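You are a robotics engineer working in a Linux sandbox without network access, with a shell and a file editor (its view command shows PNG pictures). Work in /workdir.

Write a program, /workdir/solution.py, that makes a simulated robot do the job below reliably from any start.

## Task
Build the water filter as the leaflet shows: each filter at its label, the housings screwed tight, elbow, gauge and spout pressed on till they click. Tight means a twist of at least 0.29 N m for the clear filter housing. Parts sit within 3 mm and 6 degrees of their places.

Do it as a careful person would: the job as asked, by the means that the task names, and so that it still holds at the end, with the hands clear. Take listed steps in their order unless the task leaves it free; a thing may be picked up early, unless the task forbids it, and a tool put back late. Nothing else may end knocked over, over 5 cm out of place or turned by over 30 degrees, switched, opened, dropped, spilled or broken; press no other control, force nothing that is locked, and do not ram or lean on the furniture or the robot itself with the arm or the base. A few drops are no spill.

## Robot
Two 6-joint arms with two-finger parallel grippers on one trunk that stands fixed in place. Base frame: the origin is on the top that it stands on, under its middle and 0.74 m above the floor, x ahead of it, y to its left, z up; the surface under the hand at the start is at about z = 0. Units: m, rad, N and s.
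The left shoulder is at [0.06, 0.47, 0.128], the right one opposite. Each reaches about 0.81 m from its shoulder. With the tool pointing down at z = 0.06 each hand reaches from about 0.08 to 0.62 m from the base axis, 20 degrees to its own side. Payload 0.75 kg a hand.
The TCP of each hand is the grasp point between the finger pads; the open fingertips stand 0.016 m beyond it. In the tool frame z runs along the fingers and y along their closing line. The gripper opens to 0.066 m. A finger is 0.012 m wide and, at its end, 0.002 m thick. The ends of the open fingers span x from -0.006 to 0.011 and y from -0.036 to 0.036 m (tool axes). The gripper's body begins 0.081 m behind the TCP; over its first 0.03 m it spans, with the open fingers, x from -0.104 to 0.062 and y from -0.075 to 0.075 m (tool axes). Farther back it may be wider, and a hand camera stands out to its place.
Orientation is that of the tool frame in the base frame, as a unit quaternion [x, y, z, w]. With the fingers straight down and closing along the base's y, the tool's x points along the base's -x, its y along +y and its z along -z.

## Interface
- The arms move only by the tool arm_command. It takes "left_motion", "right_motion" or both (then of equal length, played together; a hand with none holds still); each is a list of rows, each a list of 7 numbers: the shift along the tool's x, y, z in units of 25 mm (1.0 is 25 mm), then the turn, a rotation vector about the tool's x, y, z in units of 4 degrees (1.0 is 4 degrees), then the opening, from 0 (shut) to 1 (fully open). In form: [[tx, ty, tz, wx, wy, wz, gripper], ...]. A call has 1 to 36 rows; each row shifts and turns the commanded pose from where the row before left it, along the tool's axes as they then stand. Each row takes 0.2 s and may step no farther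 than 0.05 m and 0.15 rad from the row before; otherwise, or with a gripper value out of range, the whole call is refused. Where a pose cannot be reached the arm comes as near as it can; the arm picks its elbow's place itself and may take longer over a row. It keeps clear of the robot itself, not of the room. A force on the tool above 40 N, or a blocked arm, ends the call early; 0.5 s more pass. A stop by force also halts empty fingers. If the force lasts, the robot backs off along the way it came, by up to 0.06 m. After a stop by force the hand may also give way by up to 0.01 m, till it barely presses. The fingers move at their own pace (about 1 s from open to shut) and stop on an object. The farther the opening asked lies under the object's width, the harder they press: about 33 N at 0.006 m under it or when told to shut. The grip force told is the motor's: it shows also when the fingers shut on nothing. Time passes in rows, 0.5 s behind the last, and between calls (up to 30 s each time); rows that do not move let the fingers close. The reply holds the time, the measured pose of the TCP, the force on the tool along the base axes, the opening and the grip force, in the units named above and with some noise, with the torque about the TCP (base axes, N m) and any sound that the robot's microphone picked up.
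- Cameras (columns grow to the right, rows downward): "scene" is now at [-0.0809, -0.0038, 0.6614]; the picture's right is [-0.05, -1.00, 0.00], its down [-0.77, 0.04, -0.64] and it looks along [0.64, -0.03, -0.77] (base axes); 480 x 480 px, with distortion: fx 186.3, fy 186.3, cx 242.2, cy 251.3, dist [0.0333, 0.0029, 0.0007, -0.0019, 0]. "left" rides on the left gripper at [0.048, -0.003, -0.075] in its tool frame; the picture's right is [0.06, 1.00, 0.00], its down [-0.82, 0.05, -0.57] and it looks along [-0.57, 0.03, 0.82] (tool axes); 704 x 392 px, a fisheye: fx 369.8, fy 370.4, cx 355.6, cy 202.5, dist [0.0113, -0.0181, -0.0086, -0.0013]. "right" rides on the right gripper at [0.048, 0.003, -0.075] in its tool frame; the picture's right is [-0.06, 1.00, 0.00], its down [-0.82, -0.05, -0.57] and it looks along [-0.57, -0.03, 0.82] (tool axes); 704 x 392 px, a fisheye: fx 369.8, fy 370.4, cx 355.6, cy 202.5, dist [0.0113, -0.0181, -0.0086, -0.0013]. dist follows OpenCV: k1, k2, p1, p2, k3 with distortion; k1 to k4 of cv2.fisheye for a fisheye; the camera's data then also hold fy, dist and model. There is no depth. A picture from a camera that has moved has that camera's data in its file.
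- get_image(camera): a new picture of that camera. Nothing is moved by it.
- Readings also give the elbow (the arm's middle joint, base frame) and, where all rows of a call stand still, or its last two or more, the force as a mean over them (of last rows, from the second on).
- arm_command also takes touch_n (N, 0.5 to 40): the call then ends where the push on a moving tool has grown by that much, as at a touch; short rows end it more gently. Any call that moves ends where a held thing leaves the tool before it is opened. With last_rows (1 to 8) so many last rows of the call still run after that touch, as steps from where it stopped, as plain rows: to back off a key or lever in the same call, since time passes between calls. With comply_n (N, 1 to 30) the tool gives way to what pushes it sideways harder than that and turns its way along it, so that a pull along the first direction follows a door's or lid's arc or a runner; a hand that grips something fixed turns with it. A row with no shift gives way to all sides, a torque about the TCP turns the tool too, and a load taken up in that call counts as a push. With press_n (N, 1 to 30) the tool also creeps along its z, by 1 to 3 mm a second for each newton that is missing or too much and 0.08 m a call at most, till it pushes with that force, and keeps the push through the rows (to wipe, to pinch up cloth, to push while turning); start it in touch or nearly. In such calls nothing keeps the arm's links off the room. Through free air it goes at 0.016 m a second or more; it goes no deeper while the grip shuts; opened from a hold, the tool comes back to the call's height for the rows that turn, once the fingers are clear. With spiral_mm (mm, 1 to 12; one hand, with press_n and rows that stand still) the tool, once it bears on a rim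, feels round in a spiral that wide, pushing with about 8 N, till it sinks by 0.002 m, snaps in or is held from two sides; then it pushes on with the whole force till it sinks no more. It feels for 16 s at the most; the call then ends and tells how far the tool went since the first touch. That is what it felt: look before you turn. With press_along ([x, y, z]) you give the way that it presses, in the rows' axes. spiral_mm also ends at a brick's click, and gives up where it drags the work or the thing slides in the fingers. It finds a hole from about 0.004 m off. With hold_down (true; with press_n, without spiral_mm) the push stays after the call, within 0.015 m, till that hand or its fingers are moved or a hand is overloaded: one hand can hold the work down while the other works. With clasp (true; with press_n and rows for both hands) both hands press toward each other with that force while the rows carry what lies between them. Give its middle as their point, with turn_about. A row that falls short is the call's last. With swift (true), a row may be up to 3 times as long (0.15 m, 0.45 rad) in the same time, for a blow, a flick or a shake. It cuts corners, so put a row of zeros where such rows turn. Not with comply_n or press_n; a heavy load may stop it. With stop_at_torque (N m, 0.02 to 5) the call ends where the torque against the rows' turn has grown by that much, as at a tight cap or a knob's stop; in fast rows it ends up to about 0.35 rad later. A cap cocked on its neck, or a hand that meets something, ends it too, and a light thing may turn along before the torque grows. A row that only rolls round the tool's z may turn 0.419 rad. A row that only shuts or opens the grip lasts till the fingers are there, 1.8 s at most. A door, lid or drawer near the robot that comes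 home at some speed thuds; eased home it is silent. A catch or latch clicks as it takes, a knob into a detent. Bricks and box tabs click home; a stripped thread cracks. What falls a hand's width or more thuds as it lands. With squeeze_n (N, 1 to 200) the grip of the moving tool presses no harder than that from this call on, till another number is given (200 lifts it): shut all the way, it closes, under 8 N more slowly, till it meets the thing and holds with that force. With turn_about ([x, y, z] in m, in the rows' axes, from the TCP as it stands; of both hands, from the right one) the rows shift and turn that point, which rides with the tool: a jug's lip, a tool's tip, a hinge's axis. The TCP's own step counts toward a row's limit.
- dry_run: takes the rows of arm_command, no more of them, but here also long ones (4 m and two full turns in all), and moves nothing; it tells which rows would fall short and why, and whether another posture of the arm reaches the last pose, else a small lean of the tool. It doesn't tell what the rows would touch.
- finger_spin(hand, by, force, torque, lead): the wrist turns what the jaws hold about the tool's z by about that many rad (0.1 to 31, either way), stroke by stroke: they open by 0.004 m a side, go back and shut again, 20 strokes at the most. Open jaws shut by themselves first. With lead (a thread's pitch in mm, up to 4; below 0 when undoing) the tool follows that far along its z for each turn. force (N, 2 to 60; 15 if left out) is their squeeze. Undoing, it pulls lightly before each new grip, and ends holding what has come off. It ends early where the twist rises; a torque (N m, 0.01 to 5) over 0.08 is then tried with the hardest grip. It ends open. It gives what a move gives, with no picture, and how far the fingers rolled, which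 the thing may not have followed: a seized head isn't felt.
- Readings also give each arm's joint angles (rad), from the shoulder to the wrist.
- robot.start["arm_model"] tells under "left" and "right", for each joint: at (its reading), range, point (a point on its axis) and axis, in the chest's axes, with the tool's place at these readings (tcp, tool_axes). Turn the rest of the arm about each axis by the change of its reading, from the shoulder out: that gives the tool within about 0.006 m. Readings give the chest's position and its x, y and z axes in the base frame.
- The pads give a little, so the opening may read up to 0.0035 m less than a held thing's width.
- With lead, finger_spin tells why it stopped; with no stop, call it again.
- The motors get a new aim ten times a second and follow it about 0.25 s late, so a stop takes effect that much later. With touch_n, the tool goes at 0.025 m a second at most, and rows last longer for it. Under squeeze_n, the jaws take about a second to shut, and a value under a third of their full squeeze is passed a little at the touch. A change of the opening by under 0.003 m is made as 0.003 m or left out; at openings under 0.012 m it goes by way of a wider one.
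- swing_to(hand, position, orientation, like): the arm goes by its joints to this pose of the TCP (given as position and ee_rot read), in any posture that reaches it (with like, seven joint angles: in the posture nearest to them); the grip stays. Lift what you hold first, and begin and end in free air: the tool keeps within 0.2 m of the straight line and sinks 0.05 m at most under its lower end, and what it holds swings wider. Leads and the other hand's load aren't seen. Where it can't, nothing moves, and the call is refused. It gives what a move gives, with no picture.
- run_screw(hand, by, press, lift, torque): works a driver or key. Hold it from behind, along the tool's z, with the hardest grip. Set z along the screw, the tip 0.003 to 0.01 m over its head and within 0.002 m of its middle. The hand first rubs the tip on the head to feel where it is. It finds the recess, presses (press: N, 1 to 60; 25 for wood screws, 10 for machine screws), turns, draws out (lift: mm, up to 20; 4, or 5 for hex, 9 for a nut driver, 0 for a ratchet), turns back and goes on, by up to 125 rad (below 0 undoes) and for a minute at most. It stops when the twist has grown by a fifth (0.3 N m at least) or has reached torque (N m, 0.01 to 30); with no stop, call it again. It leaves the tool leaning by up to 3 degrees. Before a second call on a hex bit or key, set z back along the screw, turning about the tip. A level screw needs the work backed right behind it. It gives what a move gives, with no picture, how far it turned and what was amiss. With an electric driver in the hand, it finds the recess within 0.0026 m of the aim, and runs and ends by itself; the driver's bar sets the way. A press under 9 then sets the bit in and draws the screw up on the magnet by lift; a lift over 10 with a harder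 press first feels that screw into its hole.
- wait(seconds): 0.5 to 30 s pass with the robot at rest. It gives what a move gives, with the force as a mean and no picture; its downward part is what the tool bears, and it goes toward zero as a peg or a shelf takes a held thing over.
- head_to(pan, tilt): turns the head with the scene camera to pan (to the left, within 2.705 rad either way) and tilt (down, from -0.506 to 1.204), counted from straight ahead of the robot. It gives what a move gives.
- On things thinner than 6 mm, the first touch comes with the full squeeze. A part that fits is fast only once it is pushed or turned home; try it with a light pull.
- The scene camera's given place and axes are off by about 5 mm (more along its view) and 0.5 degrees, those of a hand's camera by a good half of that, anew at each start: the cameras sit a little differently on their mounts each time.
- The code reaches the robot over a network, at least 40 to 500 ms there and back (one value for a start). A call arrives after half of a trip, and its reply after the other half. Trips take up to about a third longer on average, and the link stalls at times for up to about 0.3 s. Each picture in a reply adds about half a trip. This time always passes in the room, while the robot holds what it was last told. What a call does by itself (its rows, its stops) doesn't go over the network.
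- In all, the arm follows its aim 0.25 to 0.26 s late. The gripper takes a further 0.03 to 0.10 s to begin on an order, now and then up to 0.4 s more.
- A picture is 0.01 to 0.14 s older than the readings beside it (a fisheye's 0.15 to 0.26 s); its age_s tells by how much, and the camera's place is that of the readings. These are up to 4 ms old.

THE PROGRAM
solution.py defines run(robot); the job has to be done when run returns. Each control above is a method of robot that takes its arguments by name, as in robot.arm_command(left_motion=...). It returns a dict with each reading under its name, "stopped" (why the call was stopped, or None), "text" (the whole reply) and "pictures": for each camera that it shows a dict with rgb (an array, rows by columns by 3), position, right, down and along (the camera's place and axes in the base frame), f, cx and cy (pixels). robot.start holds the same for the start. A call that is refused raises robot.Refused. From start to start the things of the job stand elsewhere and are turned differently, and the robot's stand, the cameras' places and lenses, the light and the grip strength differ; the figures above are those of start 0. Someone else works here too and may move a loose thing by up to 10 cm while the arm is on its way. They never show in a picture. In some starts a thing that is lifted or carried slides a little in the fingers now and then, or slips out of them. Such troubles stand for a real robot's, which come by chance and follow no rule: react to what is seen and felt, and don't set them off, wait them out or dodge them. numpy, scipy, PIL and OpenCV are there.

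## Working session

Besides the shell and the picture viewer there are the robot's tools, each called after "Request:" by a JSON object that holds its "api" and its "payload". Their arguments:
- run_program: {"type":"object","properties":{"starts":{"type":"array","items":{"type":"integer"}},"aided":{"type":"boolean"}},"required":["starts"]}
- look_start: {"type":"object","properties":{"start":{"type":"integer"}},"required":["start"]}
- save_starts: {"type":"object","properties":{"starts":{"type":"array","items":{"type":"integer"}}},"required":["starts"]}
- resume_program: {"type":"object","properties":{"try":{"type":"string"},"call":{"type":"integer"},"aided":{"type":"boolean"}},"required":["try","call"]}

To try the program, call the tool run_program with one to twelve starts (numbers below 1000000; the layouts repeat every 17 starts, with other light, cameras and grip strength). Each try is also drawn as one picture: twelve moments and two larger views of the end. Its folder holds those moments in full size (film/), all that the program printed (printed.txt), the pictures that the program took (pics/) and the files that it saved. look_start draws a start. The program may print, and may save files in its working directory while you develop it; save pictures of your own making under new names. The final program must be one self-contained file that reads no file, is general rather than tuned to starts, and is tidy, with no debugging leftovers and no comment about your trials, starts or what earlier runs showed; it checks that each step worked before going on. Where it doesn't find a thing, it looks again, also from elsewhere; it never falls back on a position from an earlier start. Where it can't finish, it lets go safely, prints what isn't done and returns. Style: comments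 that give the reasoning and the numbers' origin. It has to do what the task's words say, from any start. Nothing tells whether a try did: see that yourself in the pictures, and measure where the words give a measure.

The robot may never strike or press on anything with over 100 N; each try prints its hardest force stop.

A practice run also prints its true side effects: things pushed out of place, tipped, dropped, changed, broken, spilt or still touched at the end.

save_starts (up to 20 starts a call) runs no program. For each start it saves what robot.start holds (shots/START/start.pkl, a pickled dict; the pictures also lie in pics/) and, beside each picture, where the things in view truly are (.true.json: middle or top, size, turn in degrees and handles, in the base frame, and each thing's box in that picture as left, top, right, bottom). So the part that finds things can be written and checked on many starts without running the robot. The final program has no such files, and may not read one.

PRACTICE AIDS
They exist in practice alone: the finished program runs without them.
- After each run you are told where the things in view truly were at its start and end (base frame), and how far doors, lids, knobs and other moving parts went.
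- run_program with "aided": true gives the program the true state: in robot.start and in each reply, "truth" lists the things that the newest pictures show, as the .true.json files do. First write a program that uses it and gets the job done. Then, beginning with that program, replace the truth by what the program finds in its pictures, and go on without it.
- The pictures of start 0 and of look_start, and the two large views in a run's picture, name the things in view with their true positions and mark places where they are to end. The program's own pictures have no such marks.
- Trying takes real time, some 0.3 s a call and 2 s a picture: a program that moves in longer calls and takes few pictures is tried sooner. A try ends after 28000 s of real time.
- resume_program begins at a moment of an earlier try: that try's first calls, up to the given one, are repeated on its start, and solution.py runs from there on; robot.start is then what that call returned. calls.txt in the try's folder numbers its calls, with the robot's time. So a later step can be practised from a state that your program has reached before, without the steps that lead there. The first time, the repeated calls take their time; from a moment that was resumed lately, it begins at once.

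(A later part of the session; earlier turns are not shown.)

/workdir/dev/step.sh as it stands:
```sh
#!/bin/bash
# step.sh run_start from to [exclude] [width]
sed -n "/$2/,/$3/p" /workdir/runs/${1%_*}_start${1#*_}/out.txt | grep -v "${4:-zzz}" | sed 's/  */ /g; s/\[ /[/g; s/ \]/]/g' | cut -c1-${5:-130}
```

```bash
cd /workdir; dev/step.sh 022_26 "STEP spout 0" "END" "creep" 200 | head -120
```

```text
[262 344s] STEP spout 0
[262 344s] plan spout right grip 6 -2 turn 0 [inf 4.]
[264 348s] inspect 1 spout 0.79 at [397.9 -375.2 3.] lean 3.0 yaw 95.8 ERR [0.2 -1.5 -1.3] 1.4 tilt 3
[271 357s] gripped gap 7.8 33.1 [0.5 0.7 0.7]
[273 360s] face left [280. 32. 1.] cost 0.7
[277 371s] face left [220. 32. 1.] cost 0.4
[279 374s] register 205 base 0.84 at [249.9 17.3 1.1] lean 0.3 yaw 73.4 ERR [-0.7 -2. 1.1] -0.1
[279 374s] register 205 base 0.90 at [248.4 19.3 0.9] lean 0.2 yaw 73.3 ERR [-2.1 -0.1 0.9] -0.1
[279 374s] neck 102
[279 374s] inspect 3 onbase spout 0.63 at [171.1 -1. 69.2] lean 0.7 yaw -1.6 ERR [-2.7 -1.3 -1.9] -3.6 tilt 1
[286 380s] face left [280. 32. 1.] cost 0.5
[288 384s] register 205 base 0.89 at [248.4 19.3 0.8] lean 0.2 yaw 73.3 ERR [-2.1 -0. 0.8] -0.1
[288 384s] register 204 base 0.84 at [249.8 17.6 1.1] lean 0.3 yaw 73.3 ERR [-0.8 -1.7 1.1] -0.1
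[288 384s] neck 89
[288 384s] inspect 3 onbase spout 0.57 at [169.9 0.9 50.1] lean 0.2 yaw -1.2 ERR [-1.8 -2.3 -1.9] -5.2 tilt 1
[288 384s] station 52 miss [-0.9 0.2 -1.9]
[292 388s] ease [290.7 177.8 187.] sup 3.8
[293 406s] >> arm_command {'spiral_mm': 3, 'press_n': 5, 'press_along': [0.8229156322202287, 0.005245803286093704, 0.5681393700452951]} ['the right tool went since the first touch: [-0.0009, -0.0013, 
[293 406s] spiral [-0.8 -1.7 -1.2] [-1. -3.7 4.3] sup 5.0
[294 406s] ease [289.8 177.2 185.7] sup 3.5
[299 412s] ease [289.9 178. 186.] sup 5.9
[300 412s] ease [290.1 178.4 185.9] sup 2.7
[300 412s] TROUBLE the spout caught on an edge
[300 412s] STEP spout 1
[301 414s] plan spout left grip 0 -13 turn 0 [1.2 4.9]
[303 417s] register 198 base 0.87 at [249. 17.7 1.3] lean 0.2 yaw 73.2 ERR [-1.5 -1.7 1.3] -0.3
[303 417s] neck 12
[303 417s] inspect 1 onbase spout 0.00 at [169.6 0.9 57.7] lean 2.5 yaw 2.9 ERR [-0.4 -2.1 -2.4] -4.1 tilt 1
[303 417s] TROUBLE the spout isn't where it should be
[303 417s] STEP spout 2
[304 418s] plan spout left grip 0 -11 turn 0 [1.3 6.9]
[306 421s] register 191 base 0.82 at [249.2 16.9 1.3] lean 0.3 yaw 73.2 ERR [-1.4 -2.5 1.3] -0.3
[306 421s] neck 18
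[306 421s] inspect 1 onbase spout 0.00 at [166.9 0.2 66.6] lean 3.7 yaw 5.9 ERR [-3.8 -4.7 -3.] -1.1 tilt 2
[306 421s] TROUBLE the spout isn't where it should be
[306 421s] FAILED spout
[308 428s] inspect 1 spout 0.81 at [396.7 -376.1 22.8] lean 2.4 yaw 96.1 ERR [3.3 -4.2 -1.5] -6.3 tilt 3
[315 435s] ease [393.9 -384.9 144.1] sup 3.5
[320 447s] END 1
```

```bash
cd /workdir; dev/step.sh 022_27 "STEP spout 0" "END" "creep" 200 | head -120
```

```text
[325 498s] STEP spout 0
[325 498s] plan spout right grip 6 -2 turn 0 [inf 4.]
[327 505s] inspect 1 spout 0.82 at [423.8 -367.9 4.4] lean 3.1 yaw 90.1 ERR [-2.5 -2.7 -0.6] 1.6 tilt 4
[332 513s] gripped gap 8.0 33.3 [-2.9 0.2 1.4]
[334 516s] face left [260. 32. 1.] cost 0.4
[338 527s] face left [320. 32. 1.] cost 0.8
[340 533s] register 176 base 0.89 at [320.6 7.2 0.6] lean 0.1 yaw 133.7 ERR [-0.6 -0.1 0.6] 0.2
[340 533s] register 249 base 0.83 at [322.4 6.1 -0.] lean 0.2 yaw 133.6 ERR [1.2 -1.2 -0.] 0.1
[340 533s] neck 112
[340 533s] inspect 3 onbase spout 0.77 at [172.7 -6.9 82.6] lean 1.2 yaw -3.1 ERR [-2.7 -5.6 -1.1] -0.1 tilt 2
[352 546s] face left [0. 32. 1.] cost 0.8
[354 550s] register 250 base 0.91 at [322.5 5.9 0.] lean 0.3 yaw 133.6 ERR [1.2 -1.4 0.] 0.1
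[354 550s] register 144 base 0.90 at [322.3 6.2 0.3] lean 0.1 yaw 133.5 ERR [1. -1.2 0.3] 0.0
[354 550s] neck 107
[354 550s] inspect 3 onbase spout 0.72 at [170.7 -0.5 51.9] lean 0.8 yaw -1.2 ERR [-1.2 -3.1 -0.2] -1.2 tilt 1
[354 550s] station 52 miss [-0.2 0.8 -0.1]
[360 559s] ease [205. 118.9 189.5] sup 3.4
[361 576s] >> arm_command {'spiral_mm': 3, 'press_n': 5, 'press_along': [0.8233064311455501, 0.0010071255895851752, 0.5675962527469894]} ['the right tool went since the first touch: [-0.0031, 0.0047, 
[361 576s] spiral [-2.9 4.6 -2.1] [0.7 0.7 6.3] sup 6.1
[362 577s] ease [203.7 124.5 187.4] sup 3.5
[366 582s] ease [206. 119.2 188.] sup 1.5
[366 582s] TROUBLE the spout caught on an edge
[366 582s] STEP spout 1
[367 584s] plan spout left grip 0 -9 turn 0 [1. 5.1]
[369 586s] register 198 base 0.89 at [323.9 5.9 -0.5] lean 0.1 yaw 133.4 ERR [2.6 -1.4 -0.5] -0.1
[369 586s] neck 31
[369 586s] inspect 1 onbase spout 0.60 at [174.6 0.3 63.6] lean 2.0 yaw 3.5 ERR [2.5 0.1 -0.9] -2.5
[374 594s] gripped gap 20.8 33.0 [-0.3 -5.2 0.]
[374 594s] TROUBLE the fingers didn't close on the spout
[374 594s] STEP spout 2
[378 601s] plan spout left grip 0 -11 turn 0 [1.4 6.4]
[380 604s] register 157 base 0.84 at [323. 6.1 -0.] lean 0.3 yaw 133.5 ERR [1.8 -1.3 -0.] 0.0
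[380 604s] neck 24
[380 604s] inspect 1 onbase spout 0.00 at [167.8 0.7 85.2] lean 2.7 yaw 1.3 ERR [-4.2 -1. 1.7] -4.7
[380 604s] TROUBLE the spout isn't where it should be
[380 604s] FAILED spout
[382 611s] inspect 1 spout 0.68 at [426.2 -346.4 26.3] lean 10.6 yaw 89.7 ERR [8.6 16.4 -2.4] -5.8 tilt 2
[385 616s] ease [426.5 -373.1 160.3] sup 5.9
[386 617s] ease [426.3 -373.1 160.3] sup 2.8
[388 619s] ease [427.5 -373. 160.5] sup 6.6
[389 620s] ease [427.2 -372.9 160.5] sup 1.9
[394 633s] END 1
```

```bash
cd /workdir; cat src/20_shapes.py
```

```text
# ------------------------------------------------------------------ shapes
# Sizes are given in mm; they were measured in close pictures of the parts and of the gripper.
# Each thing has its origin in the middle of its foot and z along its axis.

# How the inside of an edge differs from its outside, as weights on log(red, green, blue).
# Such ratios don't change with exposure or colour cast.
BLUE, RED, ANY = np.array([-1.0, 0, 1]), np.array([1.0, -1, 0]), np.zeros(3)
LIGHT, DARK = np.ones(3) / 3, -np.ones(3) / 3


def edge(points, along, outward, fan, contrast, radius=0.0):
    """Samples of an edge, one a row. It is an outline where the line of sight grazes its
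    rounding (radius) at a normal that lies within fan degrees of outward."""
    rows = np.zeros((len(points), 14))
    rows[:, 0:3], rows[:, 3:6], rows[:, 6:9] = np.array(points) * MM, along, outward
    rows[:, 9], rows[:, 10], rows[:, 11:] = radius * MM, np.cos(fan * DEG), contrast
    return rows


def rim(radius, z, face, contrast, count=24, rounding=0.0):
    """A top (face 1), bottom (-1) or painted (0) circle; a radius below 0 makes it a hole's."""
    angle = (np.arange(count) + 0.5) * 2 * np.pi / count
    radial = np.c_[np.cos(angle), np.sin(angle), 0 * angle]
    return edge(radial * (radius - rounding) + [0, 0, z - face * rounding], np.cross(UP, radial),
                unit(radial + face * UP), 45 if face else 90, contrast, rounding)


def tube(points, radius, contrast):
    along = unit(np.gradient(np.array(points, float), axis=0))
    return np.vstack([edge(points, side * along, 0, 180, contrast, radius) for side in (1, -1)])


def wall(radius, low, high, contrast, count=4):
    return tube(np.linspace([0, 0, low], [0, 0, high], count), radius, contrast)


def border(corners, face, contrast, step, rounding=0.0):
    """The sides of a polygon whose corners run anticlockwise as seen from above."""
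    sides = []
    for start, end in zip(np.array(corners, float), np.roll(corners, -1, 0)):
        outward = unit(np.cross(end - start, UP))
        points = np.linspace(start, end, int(norm(end - start) / step) + 2)[1:-1]
        sides.append(edge(points - rounding * (outward + face * UP), unit(end - start),
                          unit(outward + face * UP), 45 if face else 90, contrast, rounding))
    return np.vstack(sides)


def oblong(x, y, half_x, half_y, z):
    return [(x + i * half_x, y + j * half_y, z) for i, j in ((-1, -1), (1, -1), (1, 1), (-1, 1))]


def put(pose, rows):
    rows = rows.copy()
    rows[:, :9] = (rows[:, :9].reshape(-1, 3) @ pose[:3, :3].T).reshape(-1, 9)
    rows[:, :3] += pose[:3, 3]
    return rows


def box(x, y, z, pose=np.eye(4)):
    """A solid is a pose and (half sizes, radius of its upright corners)."""
    spans = np.array([x, y, z]) * MM
    return pose @ shift(*spans.mean(1)), np.r_[np.ptp(spans, axis=1) / 2, 0]


def rod(start, end, radius):
    start, end = np.array(start) * MM, np.array(end) * MM
    x, y, z = unit(end - start)
    pose = shift(*(start + end) / 2) @ turn("z", np.arctan2(y, x)) @ turn("y", np.arccos(z))
    return pose, np.array([radius * MM, radius * MM, norm(end - start) / 2, radius * MM])


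def post(radius, low, high, x=0.0, y=0.0):
    return rod((x, y, low), (x, y, high), radius)


def distance(points, solids, within=0.06):
    """Signed distance from each point to the nearest solid, cut off at within."""
    flat = np.ascontiguousarray(points.reshape(-1, 3).T)
    nearest = np.full(flat.shape[1], within)
    if solids and len(nearest):
        poses, sizes = (np.array(column) for column in zip(*solids))
        extent = (np.abs(poses[:, :3, :3]) @ sizes[:, :3, None])[..., 0] + within
        close = (poses[:, :3, 3] + extent > flat.min(1)) & (poses[:, :3, 3] - extent < flat.max(1))
        for pose, size in zip(inverse(poses[close.all(1)]), sizes[close.all(1)]):
            over = np.abs(pose[:3, :3] @ flat + pose[:3, 3:]) - size[:3, None]
            near = np.flatnonzero(over.max(0) < within)
            x, y, z = over[:, near]
            side = corner_distance(x + size[3], y + size[3]) - size[3]
            nearest[near] = np.minimum(nearest[near], corner_distance(side, z))
    return nearest.reshape(points.shape[:-1])


def corner_distance(a, b):
    return np.hypot(np.maximum(a, 0), np.maximum(b, 0)) + np.minimum(np.maximum(a, b), 0)


def skin(solids, step=12 * MM):
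    """Points on the surfaces of solids."""
    points = []
    for pose, size in solids:
        grid = lattice(*[np.linspace(-1, 1, int(2 * half / step) + 2) for half in size[:3]])
        grid = grid[np.abs(grid).max(1) == 1]
        if size[3]:
            grid[:, :2] *= (np.abs(grid[:, :2]).max(1) / (norm(grid[:, :2]) + 1e-9))[:, None]
        points.append(apply(pose, grid * size[:3]))
    return np.vstack(points)


OPEN = 0.066
TIP = 14.5 * MM                                        # where the fingers end, found by touch
PAD = np.array([2.5, 0, 11]) * MM                      # the middle of the pads' ends
TILTS = np.array([0, 15, 30, 45, 60])                  # a hand that leans back reaches farther
AZIMUTH_STEP = 15 * DEG
AROUND = turn("z", np.arange(24) * AZIMUTH_STEP)


def pinch(point, azimuth, tilt, sideways=0, pad=PAD):
    """The tool's pose with its pads at a point (mm), leaning back and sideways (degrees)."""
    return (shift(*np.multiply(point, MM)) @ turn("z", azimuth * DEG) @ turn("x", sideways * DEG)
            @ turn("y", np.pi - tilt * DEG) @ shift(*-np.array(pad)))


# deep: how far the pads' ends reach past the point; floor: the lowest a fingertip may come.
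Pinch = collections.namedtuple("Pinch", "point width azimuth sideways cost deep floor",
                               defaults=(0, 0, 0, 0, -1.5))


class Kind:
    """What a sort of thing looks like, what room it takes, and how it may be gripped.

    core: the edges that are the same however it is turned; rest: the others.
    opaque: the solids that hide things, if not all. lean: how far it may lean in its tray.
    pinches: each makes a grip with each tilt, and holds from these sides (indices of AROUND).
    play: how much wider than the thing the fingers come and go.
    sure: the share of its outline that shows in a close picture, at the least.
    rests: the poses in which it may come to rest on its seat.
    """

    def __init__(self, core, rest, solids, pinches=(), tilts=TILTS, sides=range(24), play=20,
                 opaque=None, lean=0.5, sure=0.45, rests=np.eye(4)):
        self.edges = np.vstack(core + rest)
        self.core = self.edges[:sum(map(len, core))]
        self.round, self.lean, self.sure = not rest, lean, sure
        self.solids, self.rests = solids, np.reshape(rests, (-1, 4, 4))
        self.opaque = solids if opaque is None else opaque
        self.height = self.edges[:, 2].max()
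        if pinches:
            grips = list(itertools.product(pinches, tilts))
            self.skin, self.sides = skin(solids), np.array(sides)
            self.grips = np.array([pinch(p.point, p.azimuth, tilt, p.sideways) @ shift(z=p.deep * MM)
                                   for p, tilt in grips])
            lowest = apply(self.grips, [[11 * MM, 0, TIP]])[:, 0, 2]
            self.grips[:, 2, 3] += np.maximum([p.floor * MM for p, _ in grips] - lowest, 0)
            self.widths = np.array([p.width * MM for p, _ in grips])
            self.gaps = np.minimum(self.widths + play * MM, OPEN)
            self.tilted = np.array([(tilt - tilts[0]) / 20 for _, tilt in grips])
            self.awkward = self.tilted + [p.cost for p, _ in grips]


PLATE, SOCKET, PIN, NIPPLE = 34, 52, 68, 48            # heights on the base, from the table
SOCKETS = [(-90, 0), (0, 0), (90, 0)]                  # its origin is under the middle socket
LABELS = [(-121, -49), (-31, -49), (59, -49)]          # the coloured squares
NIPPLES = [(-170, 18), (-170, -32), (170, 0)]          # IN, GAUGE, OUT


def stud(x, y, radius, top, count):
    return put(shift(x * MM, y * MM), np.vstack([
        rim(radius, top, 1, BLUE, count, 1.5), rim(radius, PLATE, -1, BLUE, count),
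        wall(radius, PLATE + 6, top - 3, BLUE, 3)]))


BASE = Kind(
    [stud(0, 0, 23.2, SOCKET, 32)],
    [stud(x, y, 23.2, SOCKET, 32) for x, y in SOCKETS[::2]]
    + [stud(x, y, 5, NIPPLE, 10) for x, y in NIPPLES]
    + [border(oblong(x, y, 7.3, 7.3, PLATE), 0, DARK, 3.5) for x, y in LABELS]
    + [border(oblong(0, -12, 200, 55, z), face, BLUE, 9, 4) for z, face in ((PLATE, 1), (7.3, -1))],
    [box((-200, 200), (-67, 43), (0, PLATE))]
    + [post(radius, PLATE, top, x, y) for x, y in SOCKETS for radius, top in ((23, SOCKET), (6, PIN))]
    + [post(5, PLATE, NIPPLE, x, y) for x, y in NIPPLES])

CORD = AROUND[::2, :3, 0] * 26.25 + [0, 0, 2]
# On its socket a ring may stick tilted (degrees), its low side off the wall and off the plate (mm).
STUCK = [shift((26 + out) * MM, 0, up * MM) @ turn("y", tilt * DEG) @ shift(-26 * MM)
         for tilt, out, up in lattice(range(0, 29, 7), range(0, 13, 4), range(0, 19, 6)) if tilt + up < 29]
RING = Kind(
    [rim(radius, z, face, DARK, 24, 1.9) for radius in (29, -23.7) for z, face in ((4, 1), (0, -1))],
    [], [post(28.5, 0, 4)], [Pinch((0, y, 2), 4.5, floor=-2.2) for y in (-26.25, 26.25)], play=11,
    opaque=[rod(a, b, 4) for a, b in zip(CORD, np.roll(CORD, 1, 0))], sure=0.6,
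    rests=AROUND[:, None] @ STUCK @ inverse(AROUND)[:, None])

FILTER = Kind(
    [rim(19.3, 100, 1, LIGHT, 32, 2), rim(7, 98, 0, DARK, 16), wall(19, 8, 92, ANY, 10),
     rim(19.2, 0, -1, ANY, 24, 2), rim(19.2, 4, -1, ANY, 16), rim(19.2, 96, -1, ANY, 16)],
    [], [post(19, 0, 100)], [Pinch((0, 0, 68), 37, deep=5), Pinch((0, 0, 82), 37, cost=2)])

THREAD, HOME = 47, 38                                  # a housing's foot on the thread, and on its ring
COLLAR = np.vstack([rim(28.7, 19, 1, BLUE, 32), wall(28.7, 3, 16, BLUE)])
HOUSING = Kind(
    [COLLAR, rim(28.7, 0, -1, BLUE, 40), wall(27.2, 35, 112, ANY, 8), rim(27.2, 122, 1, ANY, 24, 6)],
    [], [post(28.5, 0, 19), post(27, 19, 122)],
    [Pinch((-2.5, 0, 88), 54, deep=5), Pinch((-2.5, 0, 100), 54, cost=2)], opaque=[post(28.5, 0, 19)],
    rests=shift(z=np.linspace(0, THREAD - HOME, 3) * MM))

ELBOW_ARM = shift(z=27.7 * MM) @ turn("y", -np.pi / 2)
ELBOW = Kind(
    [rim(6.1, 36, 1, LIGHT, 12), rim(8.3, 33.5, 1, LIGHT, 12), wall(8.3, 22, 31, LIGHT, 4),
     rim(11.1, 19.2, 1, LIGHT, 16, 1), wall(11.1, 2, 17, ANY, 7), rim(11.1, 0, -1, ANY, 20)],
    [put(ELBOW_ARM, np.vstack([wall(7, 11, 22, LIGHT, 6), rim(7, 23.5, 1, LIGHT, 16), rim(3, 27.5, 0, DARK, 10),
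                               rim(5.5, 27.5, 1, BLUE, 24), rim(5.5, 23.5, -1, BLUE, 24)]))],
    [post(11, 0, 19), post(8.3, 19, 33.5), rod((0, 0, 27.7), (-23, 0, 27.7), 7),
     rod((0, 0, 27.7), (-27, 0, 27.7), 5.5), post(6, 33, 36)],
    [Pinch((0, 0, 26), 16.5, azimuth, floor=23) for azimuth in (0, 180)]          # by its head
    + [Pinch((-9.25, 0, 28), 35.5, azimuth, cost=0.5, floor=21.5) for azimuth in (90, 270)]
    + [Pinch((-15, 0, 27), 14, 0, sideways, 3) for sideways in (-20, 20)],        # by its arm
    tilts=TILTS[:-1], sides=[0])

DIAL = [turn("z", (225 - 27 * k) * DEG) for k in range(11)]        # the needle rests on the first
GAUGE = Kind(
    [rim(18.2, 35.8, 0, LIGHT, 28), rim(1.9, 36, 0, DARK, 8), rim(20, 23, -1, ANY, 20),
     wall(11, 3, 18, ANY), rim(11, 0, -1, ANY, 12)],
    [put(DIAL[0], border(oblong(9, 0, 6, 0.5, 36), 0, RED, 1.6))]
    + [put(tick, border(oblong(15.5, 0, 1.5, 0.4, 35.5), 0, DARK, 2)) for tick in DIAL[1:]],
    [post(11, 0, 23), post(20, 23, 36)], [Pinch((0, 0, 27), 38.5, deep=7), Pinch((0, 0, 29), 38.5, cost=2)])

NECK = [(0, -35 + 35 * np.cos(a), 151.5 + 35 * np.sin(a)) for a in np.linspace(0, np.pi, 29)]
NECK += [(0, -70, z) for z in (147, 144, 141, 138)]
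DROOP = 5.3 * DEG                                      # till it has clicked, it leans toward its neck
STEM = [post(11, 0, 40), post(8, 40, 43), post(4, 43, 151.5)]
SPOUT = Kind(
    [wall(11, 3, 36, ANY, 8), rim(11, 0, -1, ANY, 16), rim(11, 20, -1, ANY, 16), rim(11, 40, 0, ANY, 16),
     rim(8, 43, 0, ANY, 16), wall(4.3, 48, 146, ANY, 20)],
    [tube(NECK, 4.3, ANY), put(shift(y=-70 * MM), rim(4.3, 136, -1, ANY, 6))],
    STEM + [rod(a, b, 4) for a, b in zip(NECK[::4], NECK[4::4])],
    [Pinch((0, 0, z), 8, cost=cost) for z, cost in ((55, 0), (95, 1.5), (132, 2.5))],
    tilts=(55, 65, 75), sides=range(-13, 2),           # from the side, but not the neck's
    lean=3, sure=0.42, rests=turn("z", np.arange(0, 360, 3) * DEG)[:, None] @ turn("x", [0, DROOP]))


def tray(half_x, half_y, height, rails=()):
    walls = [box((-half_x, half_x), (y - 2, y + 2), (0, height)) for y in (2 - half_y, half_y - 2)]
    walls += [box((x - 2, x + 2), (-half_y, half_y), (0, height)) for x in (2 - half_x, half_x - 2)]
    walls += [box((x - 3, x + 3), (-81, -15), (0, RAILS)) for x in rails]
    return Kind([], [border(oblong(0, 0, half_x, half_y, height / 2), 0, BLUE, 20)], walls)


FLOOR, RAILS = 4, 12                                   # what parts rest on in a tray
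LEFT_TRAY, RIGHT_TRAY = tray(140, 110, 13, (-100, -80, -10, 10, 80, 100)), tray(140, 100, 20)

# The leaflet leans back on an easel; its origin is under the middle of the easel.
LEAFLET = Kind(
    [], [border([(-96, -210, 2), (30, -210, 265), (30, 210, 265), (-96, 210, 2)], 0, LIGHT, 25)],
    [box((0, 150), (-215, 215), (0, 297), shift(-0.102) @ turn("y", 25.5 * DEG))])

# The gripper in the tool's frame: rail, camera, side box with its bracket, motor, wrist.
HAND = [box((-20, 21), (-76, 76), (-100, -74)), box((21, 64), (-12, 12), (-93, -72)),
        box((-112, -62), (-24, 24), (-141, -95)), box((-62, -40), (-14, 14), (-135, -110)),
        box((-40, 15), (-25, 25), (-140, -86)), post(42, -232, -140)]
# Sections of a finger: z, then its span in x, and in y counted from its pad outward.
FINGER = np.array([[14.5, -3, 8, 0, 2.5], [-10, -14, 17, 2, 13], [-42, -27, 29, 5, 25],
                   [-74, -21, 21, 5, 25]]) * MM


def finger(side, gap):
    """Points on the left (side 1) or right (-1) finger."""
    heights = np.array([14.5, 8, 0, -10, -21, -32, -42, -53, -64, -74]) * MM
    points = []
    for z in heights:
        x0, x1, y0, y1 = [np.interp(-z, -FINGER[:, 0], column) for column in FINGER.T[1:]]
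        across = np.linspace(x0, x1, int((x1 - x0) / (14 * MM)) + 2)
        points.append(lattice(across, side * (gap / 2 + np.array([y0, y1])), [z]))
    return np.vstack(points)


class Thing:
    def __init__(self, name, kind, pose=None):
        self.name, self.kind, self.pose = name, kind, pose
        self.stood = None                              # where it was picked up
        self.home = None                               # where it comes to rest on the base: spot, height

    @property
    def place(self):
        return self.pose[:3, 3]

    def solids(self, opaque=False):
        solids = self.kind.opaque if opaque else self.kind.solids
        return [] if self.pose is None else [(self.pose @ pose, size) for pose, size in solids]
```

```bash
cd /workdir; cat dev/v1.py; cat dev/replay.py; cat dev/pre2.py; cat dev/pre3.py; cat dev/t_part.py; cat dev/t_all.py; cat build.sh
```

```text
exec(open('/workdir/dev/pre2.py').read())
r=Run(sys.argv[1],int(sys.argv[2]));ids=[int(a) for a in sys.argv[3:]]
print([(i,r.C[i][1]['camera'][0]) for i in r.pics if min(abs(i-j) for j in ids)<6])
ims=[]
for i in ids:
    i=max(p for p in r.pics if p<=i);im=np.ascontiguousarray(r.rgb(i)[::-1,::-1,:3]);cv2.putText(im,'%d %s'%(i,r.C[i][1]['camera']),(5,20),0,0.6,(255,255,0),2);ims.append(im)
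sheet(ims,2)
# replay.py run start : runs that try's own program on its recorded replies, dumps the state before each inspect
import sys,os,pickle,glob,copy,numpy as np
from PIL import Image
n,st=sys.argv[1],int(sys.argv[2]);d=f'/workdir/runs/{n}_start{st}';C=pickle.load(open(d+'/calls.pkl','rb'))
F=sorted((f for f in glob.glob(d+'/pics/*.png') if not f.split('/')[-1].startswith('000')),key=lambda f:int(f.split('/')[-1].split('_')[0]));P=[i for i,c in enumerate(C) if c[0]=='get_image']
class Rob:
    class Refused(Exception): pass
    start=C[0][2];i=0
    def __getattr__(s,name):
        def f(**a):
            s.i+=1;c=C[s.i];assert c[0]==name,(s.i,name)
            if isinstance(c[2],str): raise s.Refused(c[2])
            r=copy.deepcopy(c[2])
            if name=='get_image': r['pictures'][a['camera']]['rgb']=np.array(Image.open(F[P.index(s.i)]))[...,:3]
            return r
        return f
os.makedirs(f'/tmp/rp/{n}_{st}',exist_ok=True);os.chdir(f'/tmp/rp/{n}_{st}');g={};exec(compile(open(d+'/solution.py').read(),d+'/solution.py','exec'),g);D=[];rob=Rob();old=g['Lookout'].inspect
def inspect(s,thing,arm,loose,*a,**k):
    T=s.things;e=dict(i=rob.i,thing=T.index(thing),arm=s.arms.index(arm),loose=loose,poses=[t.pose for t in T],mounted=[T.index(t) for t in s.mounted],edges=s.base.kind.edges,
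        arms=[(x.errors,T.index(x.held) if x.held else None,x.hold,x.grip) for x in s.arms],caller=sys._getframe(1).f_code.co_name,name=thing.name,alt=list(a[0]) if a else []);D.append(e)
    try: return old(s,thing,arm,loose,*a,**k)
    finally: e['result']=thing.pose,s.base.pose;e['j']=rob.i
g['Lookout'].inspect=inspect;g['print']=lambda *a,**k:print(*a,**k) if 'file' in k else None
g['run'](rob);pickle.dump(D,open(d+'/inspects.pkl','wb'));print(n,st,len(D),rob.i,len(C)-1)
import sys,pickle,time,json,os
for f in('10_geom','20_shapes','25_vision','30_arm','40_room','50_lookout'): exec(open(f'/workdir/src/{f}.py').read())
exec(open('/workdir/dev/cals.py').read());exec(open('/workdir/dev/devlib.py').read());exec(open('/workdir/dev/layouts.py').read());_OUT[0]=sys.stdout
from PIL import Image
np.set_printoptions(precision=2, suppress=True, linewidth=200)
class R_: pass
def arms(st):
    r=R_();r.start=pickle.load(open(f'/workdir/shots/{st}/start.pkl','rb'));A={}
    for h in('left','right'):
        A[h]=Arm(Link(r),h)
        if (st,h) in CALS: A[h].errors=np.array(CALS[st,h]);A[h].errors[8]-=0.002
    return A
def view(A,l):
    h=l[1];p=l[2]['pictures'][h]
    if h=='scene': return View(p,camera_pose(p))
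    a=A[h];q=a.unchain(camera_pose(p)@inverse(a.mount));T=a.tool_at(q);g=l[3].get(h+'_finger_gap',0.066) if len(l)>3 and isinstance(l[3],dict) else 0.066
    v=View(p,T@a.eye(),[apply(T,finger(s,g)) for s in(1,-1)]);v.tool=T;v.q=q;v.rgb=p['rgb'];return v
def draw(v,things,others=(),k=3,box=None,size=None):
    pts=[]
    for t in things:
        e=visible_edges(t,v,others)
        if len(e)==0: continue
        P,N,sc,off,ok=find_edges(e,t.pose,v,3);pts.append(np.c_[v.project(P),ok&(abs(off)<1.2)])
    pts=np.vstack(pts) if pts else np.array([[352,196,0]])
    if box is None:
        p0=pts if len(things)==1 else v.project(apply(things[0].pose,things[0].kind.edges[:,:3]))
        c=(p0[:,:2].min(0)+p0[:,:2].max(0))/2;r=max(np.ptp(p0[:,:2],axis=0).max()/2+12,30);box=(c[0]-r,c[1]-r,c[0]+r,c[1]+r);k=(size or 330)/(2*r)
    im=cv2.warpAffine(np.uint8(np.clip((v.colour-12)*(0.75+0.25*v.clear[...,None])+[0,0,30]*(1-v.clear[...,None]),0,255)),np.array([[k,0,-k*box[0]],[0,k,-k*box[1]]]),(int(round(k*(box[2]-box[0]))),int(round(k*(box[3]-box[1])))),flags=cv2.INTER_CUBIC)
    for u in pts: cv2.circle(im,(int((u[0]-box[0])*k*16),int((u[1]-box[1])*k*16)),20,(0,255,0) if u[2] else (255,0,0),-1,cv2.LINE_AA,4)
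    return np.ascontiguousarray(im[::-1,::-1] if v.fisheye else im)
def sheet(ims,cols,out='/tmp/a.png'):
    while len(ims)%cols: ims.append(ims[0]*0)
    Image.fromarray(np.vstack([np.hstack(ims[i:i+cols]) for i in range(0,len(ims),cols)])).save(out)
_L={}
def log(n):
    import glob
    if n not in _L: _L[n]=pickle.load(open(glob.glob(f'/workdir/runs/{n}*/log.pkl')[0],'rb'))
    return _L[n]
def truths(l): return [t for t in map(truth_thing,l[2]['truth']) if t]
import glob,re
class Run:
    def __init__(s,n,st):
        s.d=glob.glob(f'/workdir/runs/{n}_start{st}')[0];s.C=pickle.load(open(s.d+'/calls.pkl','rb'));s.st=st;s.text=open(s.d+'/out.txt').read()
        r=R_();r.start=s.C[0][2];r.Refused=KeyError;s.r=r;s.w=Lookout(r)
        E=re.findall(r'array\(\[(.*?)\]\)',s.text)
        for a,e in zip(s.w.arms,E[-2:]): a.errors=np.array(eval(e))/1000
        s.pics=[i for i,c in enumerate(s.C) if c[0]=='get_image']
        m=re.findall(r'calibrated base +at \[(.*?)\].*yaw (\S+)',s.text)[-1];b=shift(*np.array(m[0].split(),float)/1000)@turn('z',float(m[1])*DEG)
        s.G=b@inverse([t for t in layout(st) if t.kind is BASE][0].pose)
    def rgb(s,i):
        c=s.C[i][1]['camera'];f=sorted((f for f in glob.glob(s.d+'/pics/*.png') if not f.split('/')[-1].startswith('000')),key=lambda f:int(f.split('/')[-1].split('_')[0]))
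        return np.array(Image.open(f[s.pics.index(i)]))
    def view(s,i):
        for c in s.C[1:i]:
            if isinstance(c[2],dict): s.w.link.state.update(c[2])
        h=s.C[i][1]['camera'];rep=copy.deepcopy(s.C[i][2]);rep['pictures'][h]['rgb']=s.rgb(i);s.r.get_image=lambda camera:rep
        v=View(rep['pictures'][h],camera_pose(rep['pictures'][h])) if h=='scene' else s.w.look(s.w.arms[h=='right']);v.rgb=rep['pictures'][h]['rgb'];return v
    def truth(s,i=None):
        T=layout(s.st) if i is None else [t for t in map(truth_thing,s.C[i][2]['truth']) if t]
        for t in T: t.pose=s.G@t.pose
        return T
exec(open('/workdir/dev/pre2.py').read());np.set_printoptions(precision=1)
_S=[]
def SEEN(msg,thing,share=None,base=None): _S.append((msg,share))
def cases(r): return pickle.load(open(r.d+'/inspects.pkl','rb'))
def setup(r,e):
    w=r.w;T=w.things
    for c in r.C[1:e['i']+1]:
        if isinstance(c[2],dict): w.link.state.update(c[2])
    for t,p in zip(T,e['poses']): t.pose=p
    w.mounted={T[k] for k in e['mounted'] if k<16};BASE.edges=np.vstack([BASE0,e['edges'][len(BASE0):]])
    for a,(E,h,H,g) in zip(w.arms,e['arms']): a.errors,a.held,a.hold,a.grip=E,None if h is None else T[h],H,g
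    def get(camera):
        i=[i for i in range(e['i']+1,e['j']+1) if r.C[i][0]=='get_image' and r.C[i][1]['camera']==camera][0];rep=copy.deepcopy(r.C[i][2]);rep['pictures'][camera]['rgb']=r.rgb(i);return rep
    r.r.get_image=get
    for a in w.arms: a.sees=lambda *p:e['j']-e['i']>1
    return w,T[e['thing']],w.arms[e['arm']]
def true_base(r,i):
    """the true base, its yaw refined from where the seated parts end"""
    B=lambda i:[t for t in map(truth_thing,r.C[i][2].get('truth',[])) if t and t.kind is BASE]
    if not hasattr(r,'fix'):
        seen={}
        for c in r.C[-60:]:
            for t in map(truth_thing,c[2].get('truth',[])):
                if t: seen[t.name,tuple((t.place[:2]/0.04).round())]=t
        b=[t for t in seen.values() if t.kind is BASE][-1].pose;A=[[1,0,0],[0,1,0],[0,0,57]];y=[0,0,0];P=np.array(SOCKETS+NIPPLES)
        for t in seen.values():
            p=(inverse(b)@t.pose)[:3,3]/MM;k=norm(p[:2]-P).argmin()
            if t.kind in(HOUSING,ELBOW,GAUGE) and norm(p[:2]-P[k])<3 and p[2]<39: A+=[[1,0,-P[k,1]],[0,1,P[k,0]]];y+=list(p[:2]-P[k])
        x=np.linalg.lstsq(np.array(A,float),np.array(y),rcond=None)[0];r.fix=b,b@shift(*x[:2]*MM)@turn('z',x[2])
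    b=B(i)
    if not b: return None
    return r.fix[1] if norm(b[0].place-r.fix[0][:3,3])<0.0015 else b[0].pose
def error(r,e,pose,base,kind):
    ts=[t for t in map(truth_thing,r.C[e['i']+1][2]['truth']) if t and t.kind is kind];G=r.G;tb=true_base(r,e['i']+1)
    if not ts: return np.full(4,np.nan),None
    if tb is not None and distance(np.r_[pose[:2,3],0.034],Thing('',BASE,base).solids())<0.005: G=base@inverse(tb)
    t=min(ts,key=lambda t:norm((G@t.pose-pose)[:3,3]));tp=G@t.pose
    return np.r_[(pose-tp)[:3,3]@base[:3,:3]/MM,0 if kind.round else wrap(yaw_of(pose)-yaw_of(tp))/DEG],(tp,t.tilt)
BASE0=BASE.edges
def runs(*ns): return [Run(n,int(d.split('start')[1].split('/')[0])) for n in ns for d in sorted(glob.glob(f'/workdir/runs/{n}_start*/inspects.pkl'))]
def run(robot):
    job=Job(DEVROBOT(robot));fails=0
    try:
        for k,step in enumerate(job.steps()):
            if k>2 and not step[0].startswith(PARTS): continue
            if k>11 and len(job.things)==16:
                for spot in SOCKETS:
                    g=Thing('ghost',copy.copy(HOUSING),job.seat(spot,HOME));g.kind.opaque=[];job.things.append(g);job.mounted.add(g)
            if not job.attempt(*step):
                LOG('FAILED',step[0]);fails+=1
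                if k<3 or fails>1: break
                job.astray.clear();job.withdraw()
                if any(a.held for a in job.arms): break
        job.withdraw();LOG('END',fails)
    except Exception: LOG(traceback.format_exc())
    finally: DEVSAVE()
TRIES=3
def run(robot):
    job=Job(DEVROBOT(robot));fails=0
    try:
        for k,step in enumerate(job.steps()):
            if not job.attempt(*step):
                LOG('FAILED',step[0]);fails+=1
                if k<3 or fails>1: break
                job.astray.clear();job.withdraw()
                if any(a.held for a in job.arms): break
            if k==1: LOG([a.errors*1000 for a in job.arms])
            DEVSTATE(job,step[0])
        job.withdraw();LOG('END',fails)
    except Exception: LOG(traceback.format_exc())
    finally: DEVSAVE()
#!/bin/bash
# build.sh dev [tail.py] | final
cd /workdir
if [ "$1" = final ]; then cat src/*.py | grep -v '#DEV' > ${2:-solution.py}
else cat src/*.py dev/devlib.py $2 > ${3:-solution.py}; fi
```

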